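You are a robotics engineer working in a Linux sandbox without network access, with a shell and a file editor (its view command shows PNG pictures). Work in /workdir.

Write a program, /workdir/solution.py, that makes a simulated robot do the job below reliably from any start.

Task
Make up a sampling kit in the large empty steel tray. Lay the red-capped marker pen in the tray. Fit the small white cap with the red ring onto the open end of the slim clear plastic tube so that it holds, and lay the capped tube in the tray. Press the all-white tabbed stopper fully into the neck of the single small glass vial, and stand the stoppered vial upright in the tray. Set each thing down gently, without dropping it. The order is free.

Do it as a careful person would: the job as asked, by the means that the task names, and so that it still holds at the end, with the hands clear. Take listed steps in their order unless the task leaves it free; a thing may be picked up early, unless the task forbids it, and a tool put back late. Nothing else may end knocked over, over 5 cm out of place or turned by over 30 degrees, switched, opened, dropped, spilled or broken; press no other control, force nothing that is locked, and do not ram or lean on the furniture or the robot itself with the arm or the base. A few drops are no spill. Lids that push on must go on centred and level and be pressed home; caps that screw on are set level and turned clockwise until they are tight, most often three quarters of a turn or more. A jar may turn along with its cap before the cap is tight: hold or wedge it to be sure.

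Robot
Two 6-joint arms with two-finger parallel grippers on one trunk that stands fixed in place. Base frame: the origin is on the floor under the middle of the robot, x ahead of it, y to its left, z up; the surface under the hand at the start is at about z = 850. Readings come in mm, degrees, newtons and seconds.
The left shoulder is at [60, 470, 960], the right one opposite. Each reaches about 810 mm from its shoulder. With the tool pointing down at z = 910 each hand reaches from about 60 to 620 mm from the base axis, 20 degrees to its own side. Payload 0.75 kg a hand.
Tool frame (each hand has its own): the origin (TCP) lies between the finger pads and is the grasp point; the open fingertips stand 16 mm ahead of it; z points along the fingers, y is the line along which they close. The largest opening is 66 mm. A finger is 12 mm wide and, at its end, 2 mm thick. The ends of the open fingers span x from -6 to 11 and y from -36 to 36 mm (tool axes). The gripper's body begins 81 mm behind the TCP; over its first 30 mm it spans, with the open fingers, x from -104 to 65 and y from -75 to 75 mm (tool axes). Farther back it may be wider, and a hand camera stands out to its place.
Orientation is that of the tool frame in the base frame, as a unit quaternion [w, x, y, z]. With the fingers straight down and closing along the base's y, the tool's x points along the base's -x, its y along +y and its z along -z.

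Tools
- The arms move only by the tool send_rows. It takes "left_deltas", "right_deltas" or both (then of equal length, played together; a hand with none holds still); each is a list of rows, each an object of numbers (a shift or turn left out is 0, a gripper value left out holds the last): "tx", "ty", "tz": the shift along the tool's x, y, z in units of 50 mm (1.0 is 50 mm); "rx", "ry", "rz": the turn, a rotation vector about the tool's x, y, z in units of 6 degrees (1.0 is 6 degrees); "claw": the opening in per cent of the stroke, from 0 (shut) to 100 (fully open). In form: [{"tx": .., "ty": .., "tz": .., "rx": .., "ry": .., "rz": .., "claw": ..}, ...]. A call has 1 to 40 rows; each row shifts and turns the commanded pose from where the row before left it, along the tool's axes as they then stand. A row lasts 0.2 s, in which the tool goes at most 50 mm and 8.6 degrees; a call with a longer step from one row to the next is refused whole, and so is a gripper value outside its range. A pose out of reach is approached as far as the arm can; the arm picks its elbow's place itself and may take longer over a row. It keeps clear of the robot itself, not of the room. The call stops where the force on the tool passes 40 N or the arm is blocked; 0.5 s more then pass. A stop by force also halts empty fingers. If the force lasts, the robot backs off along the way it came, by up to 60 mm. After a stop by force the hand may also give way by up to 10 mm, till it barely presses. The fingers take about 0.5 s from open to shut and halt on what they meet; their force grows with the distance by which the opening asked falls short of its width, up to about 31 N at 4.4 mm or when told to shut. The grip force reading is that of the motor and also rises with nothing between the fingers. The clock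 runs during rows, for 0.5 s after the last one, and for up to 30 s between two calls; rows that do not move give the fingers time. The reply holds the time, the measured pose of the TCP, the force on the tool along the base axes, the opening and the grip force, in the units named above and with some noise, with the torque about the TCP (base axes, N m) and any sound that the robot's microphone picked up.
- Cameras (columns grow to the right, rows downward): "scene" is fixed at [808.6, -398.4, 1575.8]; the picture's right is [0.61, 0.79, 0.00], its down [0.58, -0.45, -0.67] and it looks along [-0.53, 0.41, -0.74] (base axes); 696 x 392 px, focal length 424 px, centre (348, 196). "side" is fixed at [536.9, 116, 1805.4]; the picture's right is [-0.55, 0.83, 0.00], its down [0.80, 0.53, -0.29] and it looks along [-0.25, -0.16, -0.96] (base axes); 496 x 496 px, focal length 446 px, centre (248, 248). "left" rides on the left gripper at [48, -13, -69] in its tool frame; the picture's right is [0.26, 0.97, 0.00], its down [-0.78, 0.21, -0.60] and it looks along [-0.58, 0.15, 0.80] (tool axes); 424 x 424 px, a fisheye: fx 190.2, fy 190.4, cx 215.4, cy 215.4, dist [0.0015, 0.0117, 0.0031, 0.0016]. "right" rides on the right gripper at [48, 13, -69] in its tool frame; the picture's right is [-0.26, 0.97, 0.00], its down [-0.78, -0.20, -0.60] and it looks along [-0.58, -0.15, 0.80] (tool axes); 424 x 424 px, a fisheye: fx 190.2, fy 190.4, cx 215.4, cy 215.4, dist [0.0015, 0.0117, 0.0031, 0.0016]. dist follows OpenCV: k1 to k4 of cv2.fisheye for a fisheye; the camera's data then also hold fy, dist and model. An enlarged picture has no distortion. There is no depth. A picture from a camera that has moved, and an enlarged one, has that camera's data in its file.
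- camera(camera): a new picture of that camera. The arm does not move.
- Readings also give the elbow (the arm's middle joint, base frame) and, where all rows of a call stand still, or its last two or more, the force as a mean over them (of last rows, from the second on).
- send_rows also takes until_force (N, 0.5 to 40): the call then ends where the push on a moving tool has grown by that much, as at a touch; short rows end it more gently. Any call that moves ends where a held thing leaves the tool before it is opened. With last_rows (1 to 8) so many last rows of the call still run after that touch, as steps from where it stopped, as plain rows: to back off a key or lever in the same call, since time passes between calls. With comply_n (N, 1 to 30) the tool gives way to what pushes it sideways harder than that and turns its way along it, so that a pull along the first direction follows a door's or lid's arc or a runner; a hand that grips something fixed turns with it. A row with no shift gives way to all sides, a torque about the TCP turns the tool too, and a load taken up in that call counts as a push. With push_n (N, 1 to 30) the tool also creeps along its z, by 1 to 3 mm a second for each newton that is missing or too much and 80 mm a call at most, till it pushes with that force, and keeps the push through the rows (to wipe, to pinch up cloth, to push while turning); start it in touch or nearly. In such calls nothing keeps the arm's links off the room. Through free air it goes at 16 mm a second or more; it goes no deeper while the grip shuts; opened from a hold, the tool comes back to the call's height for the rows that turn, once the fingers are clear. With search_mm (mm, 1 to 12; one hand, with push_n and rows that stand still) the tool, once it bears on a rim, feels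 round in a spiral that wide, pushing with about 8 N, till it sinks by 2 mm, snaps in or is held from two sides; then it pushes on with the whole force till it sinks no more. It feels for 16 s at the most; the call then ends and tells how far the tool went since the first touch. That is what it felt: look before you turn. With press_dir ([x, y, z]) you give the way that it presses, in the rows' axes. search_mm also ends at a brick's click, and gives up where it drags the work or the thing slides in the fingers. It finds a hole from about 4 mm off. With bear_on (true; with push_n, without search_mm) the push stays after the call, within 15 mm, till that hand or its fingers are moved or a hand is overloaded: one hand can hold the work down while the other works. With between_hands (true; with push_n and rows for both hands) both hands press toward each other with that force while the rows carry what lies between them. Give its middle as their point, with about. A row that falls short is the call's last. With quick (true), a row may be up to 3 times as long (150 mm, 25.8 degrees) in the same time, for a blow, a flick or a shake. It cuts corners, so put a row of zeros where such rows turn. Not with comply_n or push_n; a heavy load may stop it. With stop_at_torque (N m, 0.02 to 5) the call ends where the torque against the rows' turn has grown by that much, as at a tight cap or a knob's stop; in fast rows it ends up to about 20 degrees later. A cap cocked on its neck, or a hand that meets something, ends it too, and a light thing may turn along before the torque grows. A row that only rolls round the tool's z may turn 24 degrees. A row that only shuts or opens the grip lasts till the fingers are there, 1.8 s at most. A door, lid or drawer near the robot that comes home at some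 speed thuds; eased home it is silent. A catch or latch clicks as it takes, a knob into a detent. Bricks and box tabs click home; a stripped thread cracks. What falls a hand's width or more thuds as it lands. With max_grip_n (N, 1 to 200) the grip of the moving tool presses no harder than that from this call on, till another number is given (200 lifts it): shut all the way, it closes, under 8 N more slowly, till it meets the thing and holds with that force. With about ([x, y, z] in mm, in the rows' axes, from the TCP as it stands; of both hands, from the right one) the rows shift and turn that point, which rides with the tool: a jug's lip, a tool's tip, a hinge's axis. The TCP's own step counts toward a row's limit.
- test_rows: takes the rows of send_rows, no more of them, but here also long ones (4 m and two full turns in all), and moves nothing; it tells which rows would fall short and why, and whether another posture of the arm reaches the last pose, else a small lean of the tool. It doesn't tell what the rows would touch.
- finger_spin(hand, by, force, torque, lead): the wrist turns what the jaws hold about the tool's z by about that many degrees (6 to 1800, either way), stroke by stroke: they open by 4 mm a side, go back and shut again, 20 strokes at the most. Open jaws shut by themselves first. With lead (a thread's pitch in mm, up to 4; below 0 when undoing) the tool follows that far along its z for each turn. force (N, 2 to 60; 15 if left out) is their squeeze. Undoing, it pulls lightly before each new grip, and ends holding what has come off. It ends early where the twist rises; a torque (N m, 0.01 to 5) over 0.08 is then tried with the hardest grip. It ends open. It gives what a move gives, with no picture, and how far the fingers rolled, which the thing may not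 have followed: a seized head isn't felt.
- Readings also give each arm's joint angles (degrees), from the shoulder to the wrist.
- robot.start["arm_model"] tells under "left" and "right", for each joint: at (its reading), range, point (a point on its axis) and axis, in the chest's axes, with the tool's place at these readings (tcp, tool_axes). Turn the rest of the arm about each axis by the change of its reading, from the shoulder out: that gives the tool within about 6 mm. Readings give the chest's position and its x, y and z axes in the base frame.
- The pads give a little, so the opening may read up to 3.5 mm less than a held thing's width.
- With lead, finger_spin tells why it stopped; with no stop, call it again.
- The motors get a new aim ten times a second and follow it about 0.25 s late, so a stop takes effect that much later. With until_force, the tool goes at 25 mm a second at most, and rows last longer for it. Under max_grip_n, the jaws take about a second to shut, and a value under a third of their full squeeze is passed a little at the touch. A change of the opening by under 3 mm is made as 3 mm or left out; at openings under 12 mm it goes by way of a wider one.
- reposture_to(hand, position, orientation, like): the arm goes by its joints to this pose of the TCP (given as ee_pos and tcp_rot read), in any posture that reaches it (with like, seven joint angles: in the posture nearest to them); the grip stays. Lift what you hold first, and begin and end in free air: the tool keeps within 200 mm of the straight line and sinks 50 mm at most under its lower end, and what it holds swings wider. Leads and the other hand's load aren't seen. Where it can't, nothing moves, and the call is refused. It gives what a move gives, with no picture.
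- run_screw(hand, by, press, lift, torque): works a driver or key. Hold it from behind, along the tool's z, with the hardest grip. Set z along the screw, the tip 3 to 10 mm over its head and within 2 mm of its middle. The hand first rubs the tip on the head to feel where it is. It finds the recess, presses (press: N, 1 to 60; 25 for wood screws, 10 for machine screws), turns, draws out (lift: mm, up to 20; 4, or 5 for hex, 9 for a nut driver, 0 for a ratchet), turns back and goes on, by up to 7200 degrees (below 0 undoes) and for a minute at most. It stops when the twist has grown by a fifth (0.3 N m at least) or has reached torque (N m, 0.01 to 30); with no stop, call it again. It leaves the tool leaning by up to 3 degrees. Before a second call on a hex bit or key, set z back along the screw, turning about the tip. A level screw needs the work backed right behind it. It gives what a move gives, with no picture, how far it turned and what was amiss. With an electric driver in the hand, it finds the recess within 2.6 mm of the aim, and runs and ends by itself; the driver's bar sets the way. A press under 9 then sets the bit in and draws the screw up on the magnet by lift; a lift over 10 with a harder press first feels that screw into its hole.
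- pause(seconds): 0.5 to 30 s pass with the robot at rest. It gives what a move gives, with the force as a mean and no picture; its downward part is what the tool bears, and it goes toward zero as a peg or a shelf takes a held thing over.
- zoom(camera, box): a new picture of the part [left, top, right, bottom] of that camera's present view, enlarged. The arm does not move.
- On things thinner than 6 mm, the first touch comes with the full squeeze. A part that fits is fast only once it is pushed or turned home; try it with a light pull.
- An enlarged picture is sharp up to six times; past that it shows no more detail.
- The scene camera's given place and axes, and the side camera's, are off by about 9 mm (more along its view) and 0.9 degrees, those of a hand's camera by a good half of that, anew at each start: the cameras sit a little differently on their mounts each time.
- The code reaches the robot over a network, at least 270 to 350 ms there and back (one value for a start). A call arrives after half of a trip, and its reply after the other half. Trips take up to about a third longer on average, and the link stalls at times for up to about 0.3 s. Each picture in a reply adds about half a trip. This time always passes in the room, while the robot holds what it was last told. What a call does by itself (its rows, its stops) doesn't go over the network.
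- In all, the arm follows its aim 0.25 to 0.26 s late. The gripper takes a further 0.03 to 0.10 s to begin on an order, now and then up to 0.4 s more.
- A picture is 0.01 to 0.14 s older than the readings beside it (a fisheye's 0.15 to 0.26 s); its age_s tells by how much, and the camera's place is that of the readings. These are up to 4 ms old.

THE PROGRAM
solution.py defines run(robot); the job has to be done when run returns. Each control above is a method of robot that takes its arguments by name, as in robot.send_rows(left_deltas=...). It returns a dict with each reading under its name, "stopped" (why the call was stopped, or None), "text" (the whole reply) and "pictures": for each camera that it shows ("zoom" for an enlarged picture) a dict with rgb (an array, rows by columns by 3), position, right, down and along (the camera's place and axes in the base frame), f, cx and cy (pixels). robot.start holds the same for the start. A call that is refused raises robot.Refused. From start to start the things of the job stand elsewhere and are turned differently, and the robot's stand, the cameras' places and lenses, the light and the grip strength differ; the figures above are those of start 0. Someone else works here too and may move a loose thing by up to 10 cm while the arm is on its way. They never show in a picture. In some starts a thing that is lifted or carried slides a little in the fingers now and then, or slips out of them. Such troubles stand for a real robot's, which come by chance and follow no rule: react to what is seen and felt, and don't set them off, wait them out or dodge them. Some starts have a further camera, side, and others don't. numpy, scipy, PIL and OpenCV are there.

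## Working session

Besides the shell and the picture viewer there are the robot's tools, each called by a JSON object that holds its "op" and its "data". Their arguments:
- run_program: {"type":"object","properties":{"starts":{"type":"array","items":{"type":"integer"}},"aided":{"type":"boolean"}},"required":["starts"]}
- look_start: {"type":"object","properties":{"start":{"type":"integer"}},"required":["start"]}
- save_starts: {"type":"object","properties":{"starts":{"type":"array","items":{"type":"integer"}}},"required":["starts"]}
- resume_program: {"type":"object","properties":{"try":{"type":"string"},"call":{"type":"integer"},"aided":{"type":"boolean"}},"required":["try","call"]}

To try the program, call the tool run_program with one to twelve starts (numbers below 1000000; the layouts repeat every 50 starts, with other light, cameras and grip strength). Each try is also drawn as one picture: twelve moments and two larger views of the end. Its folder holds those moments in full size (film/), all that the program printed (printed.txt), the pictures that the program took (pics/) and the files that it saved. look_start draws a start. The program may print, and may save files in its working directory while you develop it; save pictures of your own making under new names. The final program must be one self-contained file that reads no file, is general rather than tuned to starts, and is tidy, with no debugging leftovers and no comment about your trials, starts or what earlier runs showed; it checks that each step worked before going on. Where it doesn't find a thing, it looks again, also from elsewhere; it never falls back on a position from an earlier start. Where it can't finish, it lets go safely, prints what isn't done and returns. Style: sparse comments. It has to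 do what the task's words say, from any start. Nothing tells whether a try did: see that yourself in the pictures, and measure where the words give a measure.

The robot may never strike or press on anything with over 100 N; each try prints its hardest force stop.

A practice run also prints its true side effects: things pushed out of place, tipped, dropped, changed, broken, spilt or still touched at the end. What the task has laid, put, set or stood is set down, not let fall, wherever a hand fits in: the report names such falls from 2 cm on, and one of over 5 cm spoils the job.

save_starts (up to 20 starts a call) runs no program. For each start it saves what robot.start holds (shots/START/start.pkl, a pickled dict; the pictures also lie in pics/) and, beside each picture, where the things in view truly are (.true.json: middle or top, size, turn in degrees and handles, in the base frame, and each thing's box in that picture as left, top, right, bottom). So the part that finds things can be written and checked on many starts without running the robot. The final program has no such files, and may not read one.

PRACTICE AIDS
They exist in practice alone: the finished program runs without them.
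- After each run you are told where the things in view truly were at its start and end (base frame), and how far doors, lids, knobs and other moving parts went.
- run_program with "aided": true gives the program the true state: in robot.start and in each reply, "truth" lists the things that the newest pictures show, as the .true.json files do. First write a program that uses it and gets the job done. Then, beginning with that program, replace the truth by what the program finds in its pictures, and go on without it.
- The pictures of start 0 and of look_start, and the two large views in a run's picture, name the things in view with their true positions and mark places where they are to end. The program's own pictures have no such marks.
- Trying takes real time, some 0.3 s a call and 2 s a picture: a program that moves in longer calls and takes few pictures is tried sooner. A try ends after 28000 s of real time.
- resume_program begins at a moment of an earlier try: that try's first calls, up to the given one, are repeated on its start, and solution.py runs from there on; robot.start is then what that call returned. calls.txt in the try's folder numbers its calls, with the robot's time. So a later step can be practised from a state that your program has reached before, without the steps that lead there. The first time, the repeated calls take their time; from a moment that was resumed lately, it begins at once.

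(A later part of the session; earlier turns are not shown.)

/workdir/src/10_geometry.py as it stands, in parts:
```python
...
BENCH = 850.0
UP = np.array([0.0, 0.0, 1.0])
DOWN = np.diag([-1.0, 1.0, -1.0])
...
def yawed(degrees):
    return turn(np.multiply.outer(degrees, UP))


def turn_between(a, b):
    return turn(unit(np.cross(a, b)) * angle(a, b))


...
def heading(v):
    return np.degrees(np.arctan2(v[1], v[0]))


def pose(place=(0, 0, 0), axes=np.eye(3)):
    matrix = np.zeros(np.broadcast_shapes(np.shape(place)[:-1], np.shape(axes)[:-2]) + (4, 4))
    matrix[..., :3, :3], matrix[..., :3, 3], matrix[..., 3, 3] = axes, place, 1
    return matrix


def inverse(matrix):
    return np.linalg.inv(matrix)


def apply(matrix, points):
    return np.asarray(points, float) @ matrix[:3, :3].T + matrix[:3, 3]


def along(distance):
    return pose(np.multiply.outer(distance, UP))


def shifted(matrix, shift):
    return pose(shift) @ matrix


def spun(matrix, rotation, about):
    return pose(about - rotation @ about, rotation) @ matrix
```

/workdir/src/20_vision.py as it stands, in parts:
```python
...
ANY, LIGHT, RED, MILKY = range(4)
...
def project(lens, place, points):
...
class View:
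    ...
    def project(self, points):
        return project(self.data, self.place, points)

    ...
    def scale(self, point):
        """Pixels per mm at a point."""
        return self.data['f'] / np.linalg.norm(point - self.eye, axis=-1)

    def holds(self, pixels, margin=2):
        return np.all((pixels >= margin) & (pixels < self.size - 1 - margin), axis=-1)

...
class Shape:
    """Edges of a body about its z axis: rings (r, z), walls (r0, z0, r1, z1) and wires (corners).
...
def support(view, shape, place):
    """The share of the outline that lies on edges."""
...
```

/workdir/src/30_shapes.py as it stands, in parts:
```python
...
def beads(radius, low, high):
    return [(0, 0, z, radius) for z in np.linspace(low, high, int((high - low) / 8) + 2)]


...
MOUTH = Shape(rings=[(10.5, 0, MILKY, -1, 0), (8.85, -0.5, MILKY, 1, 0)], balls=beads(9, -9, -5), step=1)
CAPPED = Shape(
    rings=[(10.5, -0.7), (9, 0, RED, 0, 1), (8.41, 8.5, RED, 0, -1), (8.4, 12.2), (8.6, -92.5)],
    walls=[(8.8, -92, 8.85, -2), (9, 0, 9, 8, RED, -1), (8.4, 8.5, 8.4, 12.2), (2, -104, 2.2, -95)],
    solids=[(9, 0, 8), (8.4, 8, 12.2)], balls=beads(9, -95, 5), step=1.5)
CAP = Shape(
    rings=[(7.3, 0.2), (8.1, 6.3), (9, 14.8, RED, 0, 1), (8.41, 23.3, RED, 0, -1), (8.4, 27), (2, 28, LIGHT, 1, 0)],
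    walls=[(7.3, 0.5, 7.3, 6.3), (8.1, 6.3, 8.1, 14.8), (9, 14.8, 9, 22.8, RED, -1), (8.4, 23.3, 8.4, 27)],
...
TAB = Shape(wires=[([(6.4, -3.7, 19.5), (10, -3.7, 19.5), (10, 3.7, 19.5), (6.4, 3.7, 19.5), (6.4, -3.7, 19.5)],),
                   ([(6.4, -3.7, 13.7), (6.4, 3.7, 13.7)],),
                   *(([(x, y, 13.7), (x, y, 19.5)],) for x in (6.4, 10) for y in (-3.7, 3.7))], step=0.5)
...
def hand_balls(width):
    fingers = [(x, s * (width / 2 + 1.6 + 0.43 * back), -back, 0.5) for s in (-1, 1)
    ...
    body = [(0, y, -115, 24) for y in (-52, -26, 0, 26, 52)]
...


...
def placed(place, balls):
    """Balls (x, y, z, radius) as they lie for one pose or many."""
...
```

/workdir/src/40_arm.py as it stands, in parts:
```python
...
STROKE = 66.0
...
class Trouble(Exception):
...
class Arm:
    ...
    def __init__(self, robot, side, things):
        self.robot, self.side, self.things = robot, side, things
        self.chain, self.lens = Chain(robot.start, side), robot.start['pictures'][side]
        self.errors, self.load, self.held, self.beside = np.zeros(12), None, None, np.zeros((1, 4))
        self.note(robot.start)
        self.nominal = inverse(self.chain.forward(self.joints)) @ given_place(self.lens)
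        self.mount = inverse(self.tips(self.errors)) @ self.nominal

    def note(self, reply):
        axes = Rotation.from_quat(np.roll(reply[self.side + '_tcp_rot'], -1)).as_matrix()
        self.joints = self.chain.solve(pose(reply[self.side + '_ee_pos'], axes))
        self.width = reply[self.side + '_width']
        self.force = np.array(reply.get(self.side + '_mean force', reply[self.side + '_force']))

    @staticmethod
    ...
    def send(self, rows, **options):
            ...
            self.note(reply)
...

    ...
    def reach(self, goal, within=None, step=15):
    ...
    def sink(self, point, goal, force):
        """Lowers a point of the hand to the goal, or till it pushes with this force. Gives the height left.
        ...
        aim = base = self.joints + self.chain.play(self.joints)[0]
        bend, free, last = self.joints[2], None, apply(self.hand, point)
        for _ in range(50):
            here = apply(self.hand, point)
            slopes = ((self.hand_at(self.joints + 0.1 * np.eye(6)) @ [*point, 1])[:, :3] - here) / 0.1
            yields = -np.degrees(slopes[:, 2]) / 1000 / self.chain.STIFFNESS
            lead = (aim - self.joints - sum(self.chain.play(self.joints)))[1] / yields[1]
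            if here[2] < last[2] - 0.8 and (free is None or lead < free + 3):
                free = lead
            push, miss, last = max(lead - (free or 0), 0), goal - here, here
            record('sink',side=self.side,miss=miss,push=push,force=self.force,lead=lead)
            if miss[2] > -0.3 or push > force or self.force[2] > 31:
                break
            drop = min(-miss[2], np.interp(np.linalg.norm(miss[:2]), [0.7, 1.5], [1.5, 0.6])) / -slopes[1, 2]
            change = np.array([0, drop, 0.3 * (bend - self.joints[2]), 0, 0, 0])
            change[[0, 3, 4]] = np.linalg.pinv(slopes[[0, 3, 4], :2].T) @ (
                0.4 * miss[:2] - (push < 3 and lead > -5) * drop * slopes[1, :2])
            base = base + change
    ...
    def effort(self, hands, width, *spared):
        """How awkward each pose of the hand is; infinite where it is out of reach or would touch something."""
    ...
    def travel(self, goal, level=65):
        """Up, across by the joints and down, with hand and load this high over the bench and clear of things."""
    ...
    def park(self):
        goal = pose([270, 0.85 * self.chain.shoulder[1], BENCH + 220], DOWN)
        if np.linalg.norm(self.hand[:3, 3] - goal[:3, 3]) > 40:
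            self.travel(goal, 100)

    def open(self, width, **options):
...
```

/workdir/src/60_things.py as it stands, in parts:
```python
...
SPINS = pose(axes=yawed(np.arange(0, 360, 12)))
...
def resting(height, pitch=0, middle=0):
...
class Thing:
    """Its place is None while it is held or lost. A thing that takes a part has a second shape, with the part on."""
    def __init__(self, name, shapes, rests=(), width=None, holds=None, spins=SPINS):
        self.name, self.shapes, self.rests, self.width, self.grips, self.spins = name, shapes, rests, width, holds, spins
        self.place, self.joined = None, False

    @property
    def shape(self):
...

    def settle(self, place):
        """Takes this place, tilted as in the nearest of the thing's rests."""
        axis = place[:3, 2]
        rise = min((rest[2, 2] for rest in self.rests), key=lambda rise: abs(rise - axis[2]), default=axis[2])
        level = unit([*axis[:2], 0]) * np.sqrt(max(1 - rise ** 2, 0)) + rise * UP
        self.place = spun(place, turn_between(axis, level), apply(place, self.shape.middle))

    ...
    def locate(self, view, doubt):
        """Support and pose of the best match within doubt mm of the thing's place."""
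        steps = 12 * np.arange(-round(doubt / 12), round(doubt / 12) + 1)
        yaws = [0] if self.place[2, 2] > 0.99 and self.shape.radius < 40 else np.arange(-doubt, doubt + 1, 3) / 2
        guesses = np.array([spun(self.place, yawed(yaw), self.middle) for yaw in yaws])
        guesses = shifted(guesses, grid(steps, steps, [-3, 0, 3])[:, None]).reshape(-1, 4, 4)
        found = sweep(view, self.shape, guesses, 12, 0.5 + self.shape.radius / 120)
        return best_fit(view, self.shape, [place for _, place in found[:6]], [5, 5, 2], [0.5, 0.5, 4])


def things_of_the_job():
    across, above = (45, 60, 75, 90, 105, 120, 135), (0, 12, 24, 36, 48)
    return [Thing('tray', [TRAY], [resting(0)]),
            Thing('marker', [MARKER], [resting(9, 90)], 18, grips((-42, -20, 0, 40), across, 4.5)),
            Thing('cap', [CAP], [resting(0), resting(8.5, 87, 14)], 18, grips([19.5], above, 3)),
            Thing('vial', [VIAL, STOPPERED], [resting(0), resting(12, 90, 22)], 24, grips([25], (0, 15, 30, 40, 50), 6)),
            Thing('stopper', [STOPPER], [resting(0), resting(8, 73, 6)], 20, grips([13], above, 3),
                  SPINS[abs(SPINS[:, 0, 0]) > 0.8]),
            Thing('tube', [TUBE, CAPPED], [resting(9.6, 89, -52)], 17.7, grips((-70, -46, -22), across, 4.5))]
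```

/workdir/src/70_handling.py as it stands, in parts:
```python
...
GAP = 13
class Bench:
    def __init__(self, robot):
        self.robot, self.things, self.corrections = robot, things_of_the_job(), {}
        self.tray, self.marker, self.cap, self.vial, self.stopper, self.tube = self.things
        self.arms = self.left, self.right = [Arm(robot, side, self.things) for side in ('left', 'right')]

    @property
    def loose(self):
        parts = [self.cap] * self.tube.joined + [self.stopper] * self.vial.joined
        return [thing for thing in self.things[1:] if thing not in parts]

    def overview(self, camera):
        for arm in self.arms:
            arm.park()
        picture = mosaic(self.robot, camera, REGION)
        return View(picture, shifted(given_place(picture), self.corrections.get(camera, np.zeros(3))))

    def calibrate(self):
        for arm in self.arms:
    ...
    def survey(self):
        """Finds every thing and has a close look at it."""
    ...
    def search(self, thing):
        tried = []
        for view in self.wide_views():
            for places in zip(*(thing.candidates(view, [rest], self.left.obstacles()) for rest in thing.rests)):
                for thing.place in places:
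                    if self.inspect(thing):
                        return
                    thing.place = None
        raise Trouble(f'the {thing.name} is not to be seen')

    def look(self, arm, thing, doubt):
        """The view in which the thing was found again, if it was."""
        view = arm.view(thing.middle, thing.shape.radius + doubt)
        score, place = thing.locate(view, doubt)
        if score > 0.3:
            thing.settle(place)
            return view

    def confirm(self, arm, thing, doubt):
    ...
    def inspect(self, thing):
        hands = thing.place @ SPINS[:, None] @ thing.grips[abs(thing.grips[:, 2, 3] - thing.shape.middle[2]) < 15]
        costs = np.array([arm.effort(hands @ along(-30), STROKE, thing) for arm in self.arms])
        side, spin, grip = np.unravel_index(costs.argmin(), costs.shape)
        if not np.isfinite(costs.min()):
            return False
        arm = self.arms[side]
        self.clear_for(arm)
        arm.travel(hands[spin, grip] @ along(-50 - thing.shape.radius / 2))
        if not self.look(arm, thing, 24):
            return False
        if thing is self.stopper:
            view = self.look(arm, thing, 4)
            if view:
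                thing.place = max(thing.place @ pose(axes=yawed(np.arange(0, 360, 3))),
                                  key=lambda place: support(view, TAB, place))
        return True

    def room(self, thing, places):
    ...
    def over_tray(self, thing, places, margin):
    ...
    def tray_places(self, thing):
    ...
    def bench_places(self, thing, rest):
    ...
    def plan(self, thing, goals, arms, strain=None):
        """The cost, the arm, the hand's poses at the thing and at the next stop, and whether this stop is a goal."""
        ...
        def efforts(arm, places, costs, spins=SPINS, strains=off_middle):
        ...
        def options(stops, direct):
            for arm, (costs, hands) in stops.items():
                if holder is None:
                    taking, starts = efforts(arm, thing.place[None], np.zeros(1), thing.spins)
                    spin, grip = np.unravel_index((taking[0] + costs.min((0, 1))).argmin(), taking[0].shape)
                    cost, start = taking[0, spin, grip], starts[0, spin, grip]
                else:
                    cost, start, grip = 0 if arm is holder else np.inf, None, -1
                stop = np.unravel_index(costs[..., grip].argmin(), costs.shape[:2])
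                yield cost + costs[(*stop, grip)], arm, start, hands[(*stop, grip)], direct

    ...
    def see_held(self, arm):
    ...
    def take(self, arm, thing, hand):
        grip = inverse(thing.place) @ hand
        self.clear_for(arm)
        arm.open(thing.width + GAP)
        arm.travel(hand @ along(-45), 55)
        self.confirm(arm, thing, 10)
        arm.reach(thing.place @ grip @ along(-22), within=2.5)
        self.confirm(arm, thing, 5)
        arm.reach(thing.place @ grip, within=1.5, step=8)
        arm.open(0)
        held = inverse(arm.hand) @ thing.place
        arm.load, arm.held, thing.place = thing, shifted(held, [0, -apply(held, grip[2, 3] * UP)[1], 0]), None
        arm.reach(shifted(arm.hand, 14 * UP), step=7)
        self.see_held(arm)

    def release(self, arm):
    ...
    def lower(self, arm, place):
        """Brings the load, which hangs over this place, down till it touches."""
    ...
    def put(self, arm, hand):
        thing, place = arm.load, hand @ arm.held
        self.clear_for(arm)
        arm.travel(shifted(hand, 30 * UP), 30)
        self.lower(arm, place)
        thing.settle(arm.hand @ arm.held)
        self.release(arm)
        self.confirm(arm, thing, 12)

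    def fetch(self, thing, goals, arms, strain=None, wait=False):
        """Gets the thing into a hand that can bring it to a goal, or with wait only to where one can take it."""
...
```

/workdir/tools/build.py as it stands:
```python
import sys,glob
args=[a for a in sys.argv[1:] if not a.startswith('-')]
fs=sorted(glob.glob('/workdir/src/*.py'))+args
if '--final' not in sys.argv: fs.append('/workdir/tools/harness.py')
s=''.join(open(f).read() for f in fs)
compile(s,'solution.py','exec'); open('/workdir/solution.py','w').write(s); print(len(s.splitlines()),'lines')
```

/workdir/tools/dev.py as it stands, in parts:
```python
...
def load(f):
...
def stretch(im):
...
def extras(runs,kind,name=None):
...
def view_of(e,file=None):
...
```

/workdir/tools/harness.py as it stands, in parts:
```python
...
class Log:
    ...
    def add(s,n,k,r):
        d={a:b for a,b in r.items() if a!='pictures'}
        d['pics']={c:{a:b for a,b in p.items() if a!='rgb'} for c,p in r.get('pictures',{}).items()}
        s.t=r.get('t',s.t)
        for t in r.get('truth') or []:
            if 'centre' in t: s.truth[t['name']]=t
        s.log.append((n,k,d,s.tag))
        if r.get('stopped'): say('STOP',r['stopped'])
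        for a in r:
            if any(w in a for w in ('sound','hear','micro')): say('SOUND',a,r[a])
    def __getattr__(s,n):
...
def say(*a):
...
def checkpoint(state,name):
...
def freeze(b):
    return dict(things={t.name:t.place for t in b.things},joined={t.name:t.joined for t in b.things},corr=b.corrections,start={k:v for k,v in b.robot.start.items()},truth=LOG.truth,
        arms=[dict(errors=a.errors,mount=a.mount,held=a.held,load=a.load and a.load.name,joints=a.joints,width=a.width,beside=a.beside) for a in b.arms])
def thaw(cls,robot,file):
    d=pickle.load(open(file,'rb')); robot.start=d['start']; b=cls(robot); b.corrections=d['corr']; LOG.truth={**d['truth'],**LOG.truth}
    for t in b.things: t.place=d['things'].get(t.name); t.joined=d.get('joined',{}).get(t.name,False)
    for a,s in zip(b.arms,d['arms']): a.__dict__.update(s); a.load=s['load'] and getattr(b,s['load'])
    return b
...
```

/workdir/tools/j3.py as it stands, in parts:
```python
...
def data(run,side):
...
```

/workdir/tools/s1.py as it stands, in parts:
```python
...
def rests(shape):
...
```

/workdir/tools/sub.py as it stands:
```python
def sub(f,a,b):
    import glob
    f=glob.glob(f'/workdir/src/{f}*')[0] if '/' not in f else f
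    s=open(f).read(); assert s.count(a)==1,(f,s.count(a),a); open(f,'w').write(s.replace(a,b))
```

```bash
cd /workdir && cp -r src /tmp/src_bak2 && python3 - <<'E'
import sys; sys.path.insert(0,'tools')
from sub import sub
sub('30','''CAPPED = Shape(
    rings=[(10.5, -0.7), (9, 0, RED, 0, 1), (8.41, 8.5, RED, 0, -1), (8.4, 12.2), (8.6, -92.5)],
    walls=[(8.8, -92, 8.85, -2), (9, 0, 9, 8, RED, -1), (8.4, 8.5, 8.4, 12.2), (2, -104, 2.2, -95)],
    solids=[(9, 0, 8), (8.4, 8, 12.2)], balls=beads(9, -95, 5), step=1.5)
''','''CAPPED = Shape(
    rings=[(10.5, -0.7), (9, 7.8, RED, 0, 1), (8.41, 16.3, RED, 0, -1), (8.4, 20), (8.6, -92.5)],
    walls=[(8.8, -92, 8.85, -2), (8.1, 0, 8.1, 7.8), (9, 7.8, 9, 15.8, RED, -1), (8.4, 16.3, 8.4, 20),
           (2, -104, 2.2, -95)],
    solids=[(8.1, -7, 7.8), (9, 7.8, 15.8), (8.4, 15.8, 20)], balls=beads(9, -95, 13), step=1.5)
''')
sub('40','''        self.errors, self.load, self.held, self.beside = np.zeros(12), None, None, np.zeros((1, 4))
''','''        self.errors, self.load, self.held, self.beside, self.heard = np.zeros(12), None, None, np.zeros((1, 4)), ''
''')
sub('40','''        self.width = reply[self.side + '_width']
''','''        self.width = reply[self.side + '_width']
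        self.heard += str(reply.get('heard', ''))
''')
sub('40','''                free = lead
''','''                free = max(lead, -2)
''')
sub('40','''        goal = pose([270, 0.85 * self.chain.shoulder[1], BENCH + 220], DOWN)
        if np.linalg.norm(self.hand[:3, 3] - goal[:3, 3]) > 40:
            self.travel(goal, 100)
''','''        """Out of the other arm's way: high when empty, low with a load."""
        goal = pose([270, 0.85 * self.chain.shoulder[1], BENCH + (70 if self.load else 220)], DOWN)
        if np.linalg.norm(self.hand[:3, 3] - goal[:3, 3]) > 40:
            self.travel(goal, 30 if self.load else 100)
''')
sub('60','''        self.place, self.joined = None, False
''','''        self.place, self.joined, self.set_down = None, False, False
''')
sub('60','''    def settle(self, place):''','''    @property
    def upright(self):
        return self.place[2, 2] > 0.9

    def settle(self, place):''')
sub('60','''[0] if self.place[2, 2] > 0.99 and self.shape.radius < 40''','''[0] if self.upright and self.shape.radius < 40''')
sub('70','''        self.robot, self.things, self.corrections = robot, things_of_the_job(), {}
''','''        self.robot, self.things, self.corrections = robot, things_of_the_job(), {}
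''')
sub('70','''        tried = []
''','')
sub('70','''        view = arm.view(thing.middle, thing.shape.radius + doubt)
        score, place = thing.locate(view, doubt)
''','''        view = arm.view() if thing is self.tray else arm.view(thing.middle, thing.shape.radius + doubt)
        score, place = thing.locate(view, doubt)
''')
sub('70','''        arm.travel(hands[spin, grip] @ along(-50 - thing.shape.radius / 2))
        if not self.look(arm, thing, 24):
            return False
        if thing is self.stopper:
            view = self.look(arm, thing, 4)
            if view:
                thing.place = max(thing.place @ pose(axes=yawed(np.arange(0, 360, 3))),
                                  key=lambda place: support(view, TAB, place))
        return True
''','''        arm.travel(hands[spin, grip] @ along(-50 - thing.shape.radius / 2))
        arm.open(STROKE)
        view = self.look(arm, thing, 24) and self.look(arm, thing, 4)
        if view and thing is self.stopper:
            thing.place = find_tab(view, thing.place)
        return bool(view)
''')
sub('60','''def things_of_the_job():''','''def find_tab(view, stopper):
    """The stopper's pose, turned about its axis to where the tab shows."""
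    return max(stopper @ pose(axes=yawed(np.arange(0, 360, 3))), key=lambda place: support(view, TAB, place))


def things_of_the_job():''')
sub('70','''efforts(arm, thing.place[None], np.zeros(1), thing.spins)''','''efforts(arm, thing.place[None], np.zeros(1), thing.spins if thing.upright else SPINS)''')
sub('70','''        arm.load, arm.held, thing.place = thing, shifted(held, [0, -apply(held, grip[2, 3] * UP)[1], 0]), None
''','''        arm.load, arm.held = thing, shifted(held, [0, -apply(held, grip[2, 3] * UP)[1], 0])
        thing.place, thing.set_down = None, False
''')
sub('70','''        self.lower(arm, place)
        thing.settle(arm.hand @ arm.held)
        self.release(arm)
''','''        if self.over_tray(thing, place, 0):
            in_tray = inverse(self.tray.place) @ place
            self.confirm(arm, self.tray, 6)
            place[:2, 3] = (self.tray.place @ in_tray)[:2, 3]
        self.lower(arm, place)
        thing.settle(arm.hand @ arm.held)
        thing.set_down = True
        self.release(arm)
''')
open('src/80_job.py','w').write('''

# The job. Seats are the heights of a part's foot in its host's frame.

CAP_SEAT, STOPPER_SEAT, LIP = -7.0, 32.6, 45.0


def near_mouth(holds):
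    """Favours a level hand on the standing tube, close under its mouth."""
    return ((holds[:, 2, 3] + 23) / 8) ** 2 + ((holds[:, 2, 2] + 0.26) / 0.13) ** 2 - 3


def from_above(holds):
    return ((1 + holds[:, 2, 2]) / 0.1) ** 2


class Job(Bench):
    def stowed(self, thing):
        return (thing.set_down and thing.place is not None and self.over_tray(thing, thing.place, 0)
                and abs(thing.place[2, 2] - thing.rests[0][2, 2]) < 0.2)

    def stow(self, thing):
        self.put(*self.fetch(thing, self.tray_places(thing), self.arms))

    def entries(self, arm, hand, host, mouth):
        """Tries again and again to bring the part into the host's mouth, and yields each time that it is in."""
        def over(height):
            axes = (hand @ arm.held)[:3, :3]
            return pose(apply(host.place, mouth * UP) + height * UP,
                        turn_between(axes[:, 2], host.place[:3, 2]) @ axes) @ inverse(arm.held)

        arm.travel(over(25), 30)
        for _ in range(5):
            for height, doubt in ((22, 10), (7, 4)):
                arm.reach(over(height), within=2.5, step=5)
                self.see_held(arm)
                self.confirm(arm, host, doubt)
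            if arm.sink(arm.held[:3, 3], apply(host.place, (mouth - 6.5) * UP), 6) < 3:
                yield
            arm.reach(shifted(arm.hand, 12 * UP), step=4)
        raise Trouble(f'the {arm.load.name} does not go in')

    def access(self, arm, part, places, seat):
        """How awkward it is for the arm to fit the part to a host at each place."""
        hands = places[:, None, None] @ SPINS[:, None] @ along(seat) @ part.grips
        return (arm.effort(hands, part.width + GAP, part, self.tube, self.vial) + from_above(part.grips)).min((1, 2))

    def stands(self, fitter):
        places, costs = self.bench_places(self.tube, resting(0, 0, -104))
        return places, costs + self.access(fitter, self.cap, places, CAP_SEAT)

    def cap_tube(self):
        """One hand stands the tube on its tip, the other presses the cap in till it snaps."""
        cap, tube = self.cap, self.tube
        roles = []
        for holder, fitter in (self.arms, self.arms[::-1]):
            places, costs = self.stands(fitter)
            seats = places @ along(CAP_SEAT), costs
            cost = self.plan(tube, (places, costs), [holder], near_mouth)[0] + self.plan(cap, seats, [fitter], from_above)[0]
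            roles.append((cost, holder, fitter, seats))
        _, holder, fitter, seats = min(roles, key=lambda role: role[0])
        self.fetch(tube, self.stands(fitter), [holder], near_mouth, wait=True)
        self.fetch(cap, seats, [fitter], from_above)
        _, hold = self.fetch(tube, self.stands(fitter), [holder], near_mouth)
        stand = hold @ holder.held
        holder.travel(shifted(hold, 30 * UP), 30)
        self.lower(holder, spun(stand, turn_between(stand[:3, 2], UP), stand[:3, 3]))

        mouth = Thing('mouth', [MOUTH])
        mouth.place = holder.hand @ holder.held
        fitter.beside = placed(holder.hand, hand_balls(tube.width))
        hands = mouth.place @ along(CAP_SEAT) @ SPINS @ inverse(fitter.held)
        costs = fitter.effort(hands, cap.width + GAP)
        if not np.isfinite(costs.min()):
            raise Trouble('the hands are in each other\\'s way')
        fitter.heard = ''
        for _ in self.entries(fitter, hands[costs.argmin()], mouth, 0):
            fitter.sink(fitter.held[:3, 3], apply(mouth.place, (CAP_SEAT - 6) * UP), 22)
            if 'snap' in fitter.heard:
                break
        tube.joined = True
        self.release(fitter)
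        self.part_hands()

    def stopper_vial(self):
        stopper, vial = self.stopper, self.vial
        if not vial.upright or min(self.access(arm, stopper, vial.place[None], STOPPER_SEAT) for arm in self.arms) > 1:
            places, costs = self.bench_places(vial, vial.rests[0])
            costs += 3 * np.min([self.access(arm, stopper, places, STOPPER_SEAT) for arm in self.arms], 0)
            self.put(*self.fetch(vial, (places, costs), self.arms))
        seats = (vial.place @ along(LIP + 20))[None], np.zeros(1)
        arm, hand = self.fetch(stopper, seats, self.arms, from_above)
        next(self.entries(arm, hand, vial, LIP))
        seat = pose(vial.place[:3, 3] + STOPPER_SEAT * UP, yawed(heading((arm.hand @ arm.held)[:3, 0])))
        vial.joined = True
        self.release(arm)
        self.press_stopper(arm, seat)

    def press_stopper(self, arm, seat):
        """With a fingertip on either side of the tab."""
        vial = self.vial
        for _ in range(3):
            view = self.look(arm, vial, 6)
            if not view:
                break
            seat = find_tab(view, vial.place @ along(STOPPER_SEAT))
            hands = seat @ pose([-1, 0, 13.7], yawed([0, 180]) @ DOWN)
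            hand = hands[arm.effort(hands, 11, vial).argmin()]
            arm.travel(shifted(hand, 25 * UP))
            arm.open(11)
            arm.reach(shifted(hand, 10 * UP), within=1.5, step=5)
            proud = arm.sink(np.zeros(3), hand[:3, 3] - 6 * UP, 12) - 6
            arm.reach(shifted(arm.hand, 30 * UP), step=6)
            arm.open(vial.width + GAP)
            if abs(proud) < 2.5:
                return self.confirm(arm, vial, 6)
        raise Trouble('the stopper is not home')

    def part_hands(self):
        upper = max(self.arms, key=lambda arm: arm.hand[2, 3])
        upper.park()
        for arm in self.arms:
            arm.beside = np.zeros((1, 4))

    def empty_hands(self):
        for arm in self.arms:
            arm.send([{}] * 2)
            if arm.load and arm.width < arm.load.width - 6:
                arm.load = None
        self.part_hands()
        for arm in self.arms:
            if arm.load:
                self.put(*self.fetch(arm.load, self.bench_places(arm.load, arm.load.rests[0]), [arm]))

    def left_to_do(self):
        marker, tube, vial = self.marker, self.tube, self.vial
        steps = [('lay the marker in the tray', self.stowed(marker), lambda: self.stow(marker)),
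                 ('cap the tube', tube.joined, self.cap_tube),
                 ('lay the tube in the tray', self.stowed(tube), lambda: self.stow(tube)),
                 ('stopper the vial', vial.joined, self.stopper_vial),
                 ('stand the vial in the tray', self.stowed(vial), lambda: self.stow(vial))]
        return {name: action for name, done, action in steps if not done}

    def work(self):
        self.empty_hands()
        if not self.corrections:
            self.calibrate()
        self.survey()
        while steps := self.left_to_do():
            next(iter(steps.values()))()
            if not self.left_to_do():
                self.survey()
        for arm in self.arms:
            arm.park()


def run(robot):
    job = Job(robot)
    for _ in range(3):
        try:
            return job.work()
        except (Trouble, robot.Refused) as trouble:
            print(f'Starting over: {trouble}.')
            say('TROUBLE',trouble)
    print('Not done:', '; '.join(job.left_to_do()))
''')
E
cat > exp/e16.py <<'E'


def run(robot):
    b=thaw(Job,robot,'/workdir/runs/021_start1/state_s.pkl')
    while steps := b.left_to_do():
        say('STEP',list(steps)[0]); checkpoint(freeze(b),str(5-len(steps)))
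        next(iter(steps.values()))()
    checkpoint(freeze(b),'5')
    b.survey(); say(list(b.left_to_do()))
E
python3 - <<'E'
s=open('/workdir/tools/harness.py').read()
s=s.replace("joined={t.name:t.joined for t in b.things},","joined={t.name:t.joined for t in b.things},down={t.name:t.set_down for t in b.things},")
s=s.replace("t.joined=d.get('joined',{}).get(t.name,False)","t.joined=d.get('joined',{}).get(t.name,False); t.set_down=d.get('down',{}).get(t.name,False)")
s=s.replace("if any(w in a for w in ('sound','hear','micro')): say('SOUND',a,r[a])","if a=='heard': say('SOUND',r[a])")
open('/workdir/tools/harness.py','w').write(s)
E
python3 tools/build.py exp/e16.py
```

```text
1349 lines
```

{"op": "resume_program", "data": {"try": "021_start1", "call": 79, "aided": true}}

```text
start 1: the program crashed; ended at 534 s after 120 calls; force stops 0; side effects: reservoir is still touched; reservoir/cap is still touched; picture: runs/026_start1/film.png
truly, at the start (base frame, mm): marker pen middle [455.0, 56.0, 859.0], turned 164.0 degrees; steel instrument tray top [512.0, -124.0, 851.0], turned 54.0 degrees; plastic reservoir tube middle [298.0, 72.0, 859.0], turned -91.0 degrees; white tabbed stopper middle [267.0, -150.0, 860.0], turned 154.0 degrees; vial neck top [361.0, -216.0, 882.0], turned 41.0 degrees; empty glass vial middle [361.0, -216.0, 872.0], turned 41.0 degrees; red-ringed cap middle [250.0, -50.0, 864.0], turned -90.0 degrees; steel instrument tray middle [512.0, -124.0, 861.0], turned 54.0 degrees
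truly, at the end (base frame, mm): marker pen middle [492.0, -119.0, 860.0], turned -127.0 degrees; steel instrument tray top [512.0, -124.0, 851.0], turned 54.0 degrees; plastic reservoir tube middle [257.0, -54.0, 901.0], turned -24.0 degrees; white tabbed stopper middle [267.0, -150.0, 860.0], turned 154.0 degrees; vial neck top [361.0, -216.0, 882.0], turned 41.0 degrees; empty glass vial middle [361.0, -216.0, 872.0], turned 41.0 degrees; red-ringed cap middle [267.0, -396.0, 916.0], turned -150.0 degrees; steel instrument tray middle [512.0, -124.0, 861.0], turned 54.0 degrees
truly, parts that move: lab balance tare button slides from 0 (shut) to 2 (open) mm: -0 at the start, -0 to -0 on the way, -0 at the end; lab balance side door slides from 0 (shut) to 108 (open) mm: 0 at the start, 0 to 0 on the way, 0 at the end
Traceback (most recent call last):
  File "solution.py", line 1347, in run
    try: _run(robot)
         ~~~~^^^^^^^
  File "solution.py", line 1262, in run
    next(iter(steps.values()))()
    ~~~~~~~~~~~~~~~~~~~~~~~~~~^^
  File "solution.py", line 1165, in cap_tube
    raise Trouble('the hands are in each other\'s way')
<run_path>.Trouble: the hands are in each other's way
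```

```bash
cd /workdir; cat runs/026_start1/diag.txt
```

```text
#0 t278 STEP lay the marker in the tray
#0 t278 CHECKPOINT 0
#0 t278 plan marker 7.3 left [419.  62. 852.] tilt 0 -> [287.  -2. 854.] tilt 0 False
#4 t287 look l marker (10,) 0.70 moved [0.3 0.5 0.7] err [ 2.5 -4.6 -2.2] tilt 90.0/0
#6 t290 look l marker (5,) 0.67 moved [ 0.  -0.1  0.2] err [ 2.6 -4.8 -1.9] tilt 90.0/0
#10 t297 held l marker w19.0 0.59 moved [ 1.  -1.7 -5.9] [ 0.5 -6.8  0.9] err [ 0.9 -5.9  3.7] tilt 96.6/1
#10 t297 plan marker 2.2 left False -> [260.   0. 855.] tilt 7 False
#14 t309 held l marker w19.0 0.62 moved [-0.3  0.1  0.8] [-0.2  0.7 -0. ] err [ 3.3 -3.9  4.1] tilt 89.2/7
#36 t351 sink l 5 left 10.5 n 21 miss [0.06 0.1 ] max 1.2 push 5.2 [-4.9 11.6  7.8]
#39 t356 look l marker (12,) 0.72 moved [0.5 1.3 0.1] err [ 3.1 -2.4 -1.3] tilt 90.0/0
#39 t356 plan marker 1.4 right [262.   0. 853.] tilt 1 -> [ 469. -155.  855.] tilt 0 True
#45 t376 look r marker (10,) 0.72 moved [-0.5 -0.4 -0.3] err [ 2.6 -2.8 -1.6] tilt 90.0/0
#47 t379 look r marker (5,) 0.68 moved [ 0.5 -0.   0.1] err [ 3.  -2.9 -1.6] tilt 90.1/0
#53 t390 held r marker w18.9 0.71 moved [ 3.4 -0.6 -2.3] [ 0.3  2.5 -0.1] err [-0.3 -3.6  0.3] tilt 87.3/1
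#53 t390 plan marker 3.0 right False -> [ 470. -151.  852.] tilt 3 True
#57 t402 look r tray (6,) 0.71 moved [ 0.4  0.4 -0.9] err [-1.  -2.8 -0.9] tilt 0.0/0
#58 t402 held r marker w18.9 0.70 moved [-2.1  0.1 -0.2] [ 0.2 -5.1 -1.3] err [ 2.  -1.8 -1.4] tilt 95.3/3
#76 t437 sink r 5 left 13.7 n 16 miss [-0.59  0.03] max 1.5 push 5.4 [-11.5  -9.3   1.9]
#79 t442 look r marker (12,) 0.70 moved [ 0.7 -0.2 -3.5] err [ 1.9 -2.5 -3.3] tilt 90.1/0
#79 t442 STEP cap the tube
#79 t442 CHECKPOINT 1
#79 t442 plan tube 1.5 left [271.  70. 856.] tilt 14 -> [ 338. -106.  931.] tilt 75 True
#79 t442 plan cap 0.0 right [249. -52. 868.] tilt 0 -> [341. -98. 964.] tilt 0 True
#79 t442 plan tube 2.7 left [294.  70. 855.] tilt 1 -> [306.  30. 855.] tilt 1 False
#79 t442 plan cap 0.2 left [250. -53. 868.] tilt 12 -> [296. 133. 964.] tilt 12 True
#79 t442 plan tube 1.4 left [271.  70. 856.] tilt 14 -> [279. -80. 931.] tilt 75 True
#79 t442 plan cap 0.0 right [249. -52. 868.] tilt 0 -> [341. -98. 964.] tilt 0 True
#83 t452 look r cap (10,) 0.72 moved [ 0.1 -0.   0.1] err [-0.4 -2.2  1.3] tilt 0.4/0
#85 t455 look r cap (5,) 0.65 moved [-0.2  0.1 -0.3] err [-0.6 -2.1  1. ] tilt 0.5/0
#89 t462 held r cap w16.5 0.66 moved [0.2 0.1 0.1] [-1.   0.3  0.3] err [-0.4 -1.9  0.4] tilt 1.0/0
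#89 t462 plan cap 0.0 right False -> [341. -98. 964.] tilt 1 True
#89 t462 plan tube 1.5 left [271.  70. 856.] tilt 14 -> [257. -57. 931.] tilt 75 True
#95 t483 look l tube (10,) 0.41 moved [-0.7 -0.9  1.9] err [ 1.  -3.2  2.7] tilt 89.1/89
#97 t486 look l tube (5,) 0.41 moved [1.5 0.5 3.2] err [ 2.6 -2.7  5.9] tilt 89.1/89
#102 t495 held l tube w16.7 0.47 moved [-3.9 -0.2  1.1] [-0.3 -8.   1.5] err [-2.  -3.2  2. ] tilt 80.8/89
#102 t495 plan tube 1.5 left False -> [258. -57. 927.] tilt 67 True
#106 t507 held l tube w16.7 0.40 moved [-4.  -0.5 -4.2] [-0.4 -3.8  0.9] err [4.  0.4 9.2] tilt 3.8/8
#120 t534 sink l 5 left 20.0 n 13 miss [0.18 0.65] max 0.7 push 5.4 [ 0.4 -0.7 10.4]
#120 t534 Traceback (most recent call last):
  File "solution.py", line 1347, in run
    try: _run(robot)
         ~~~~^^^^^^^
  File "solution.py", line 1262, in run
    next(iter(steps.values()))()
    ~~~~~~~~~~~~~~~~~~~~~~~~~~^^
  File "solution.py", line 1165, in cap_tube
    raise Trouble('the hands are in each other\'s way')
<run_path>.Trouble: the hands are in each other's way

#120 t534 end; cpu 20
```

```bash
cd /workdir/tools && S=480 N=4 NORAW=1 python3 v1.py held marker ../runs/026_start1 && cp ../v/a.png ../v/b.png && S=480 N=4 NORAW=1 python3 v1.py held tube ../runs/026_start1 && cp ../v/a.png ../v/c.png && S=480 N=2 NORAW=1 python3 v1.py look tube ../runs/026_start1 && python3 -c "
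import cv2,numpy as np
a,b,c=[cv2.imread('../v/%s.png'%k) for k in 'abc']
cv2.imwrite('../v/a.png',np.vstack([b,np.hstack([c[:,:960],a])]))"
```

```text
(no output)
```

View /workdir/v/a.png

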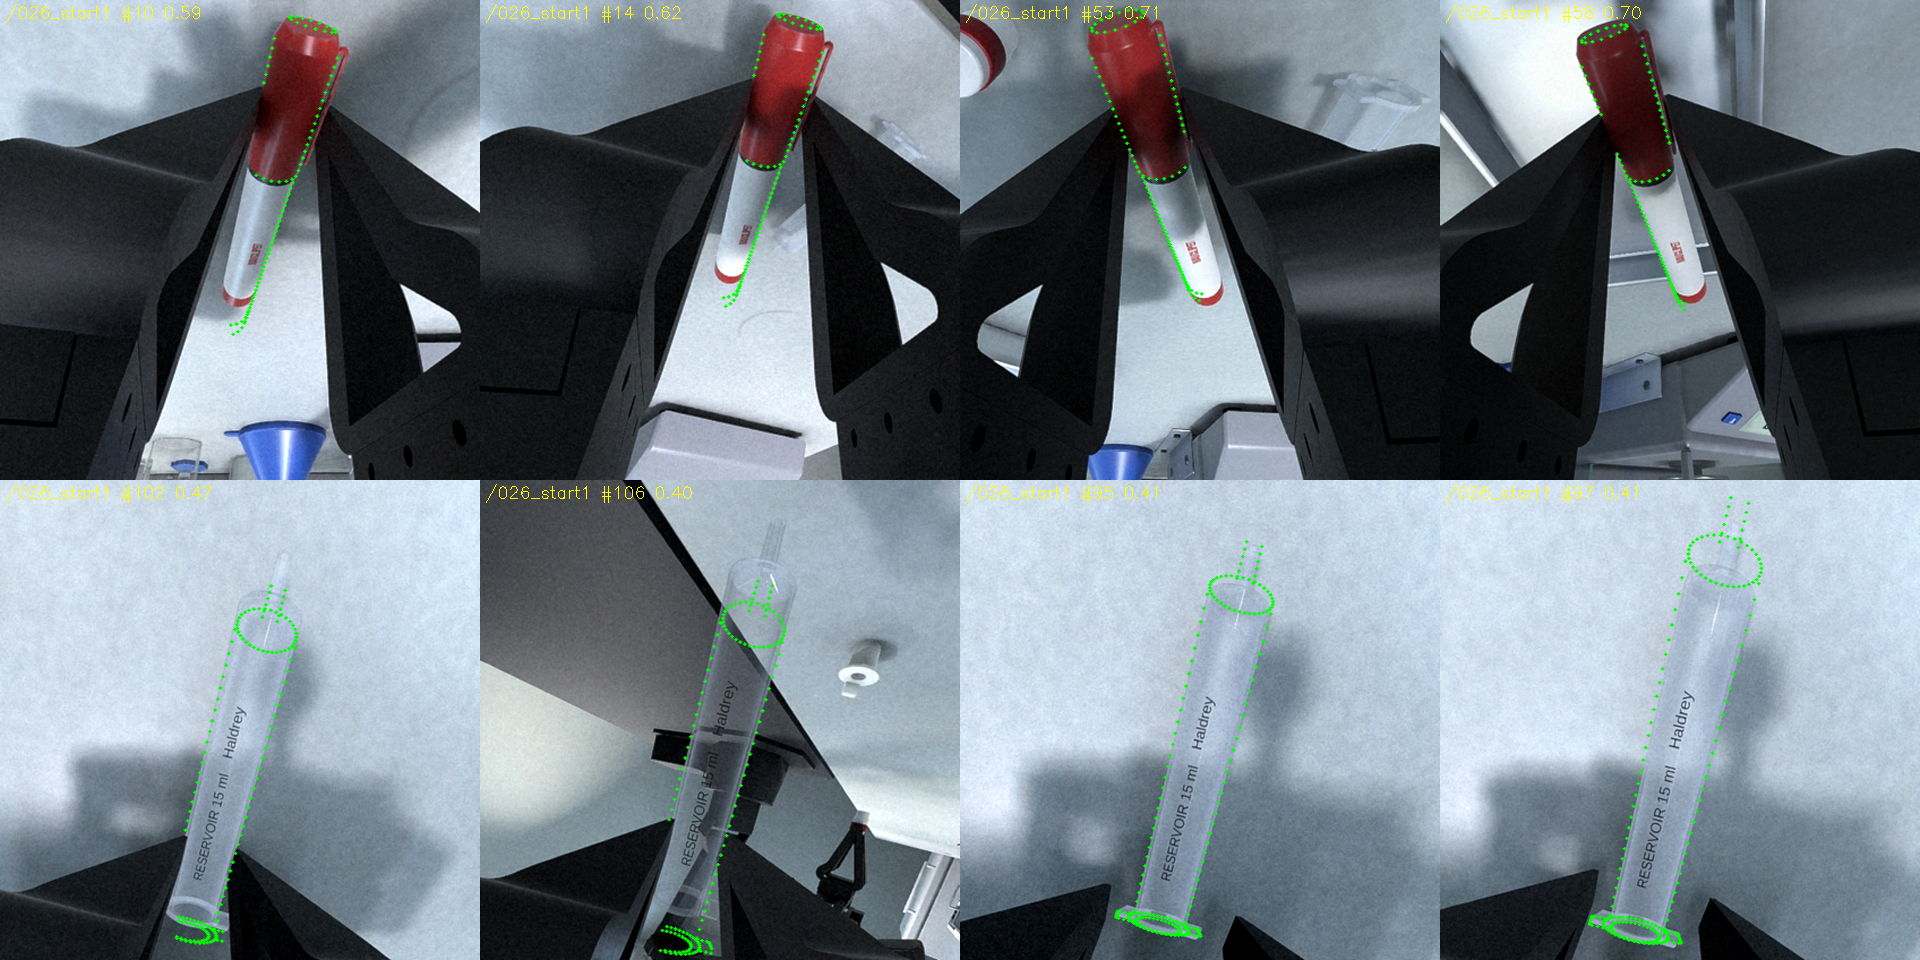

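```bash
cd /workdir/tools && cat > t3.py <<'E'
from dev import *
E=list(extras(['../runs/026_start1','../runs/023_start1'],'look','tube'))[:3]+list(extras(['../runs/023_start1'],'held','tube'))[:1]
ims=[[],[]]
for e in E:
    v=view_of(e)
    for k,z in enumerate((0,-97)):
        c=v.project(apply(e['place'],[0,0,z])); im=cv2.getRectSubPix(v.data['rgb'][:,:,::-1].copy(),(96,96),tuple(map(float,c)))
        ims[k].append(cv2.resize(stretch(im),(480,480),interpolation=cv2.INTER_CUBIC)); print(z,v.scale(apply(e['place'],[0,0,z]))*5)
cv2.imwrite('../v/a.png',np.vstack([np.hstack(r) for r in ims]))
E
python3 t3.py
```

```text
0 12.7969491600531
-97 12.163547192973635
0 13.779061176668943
-97 12.956352814773979
0 12.56199346226522
-97 11.89973111355113
0 12.255143420704865
-97 11.868502849734279
```

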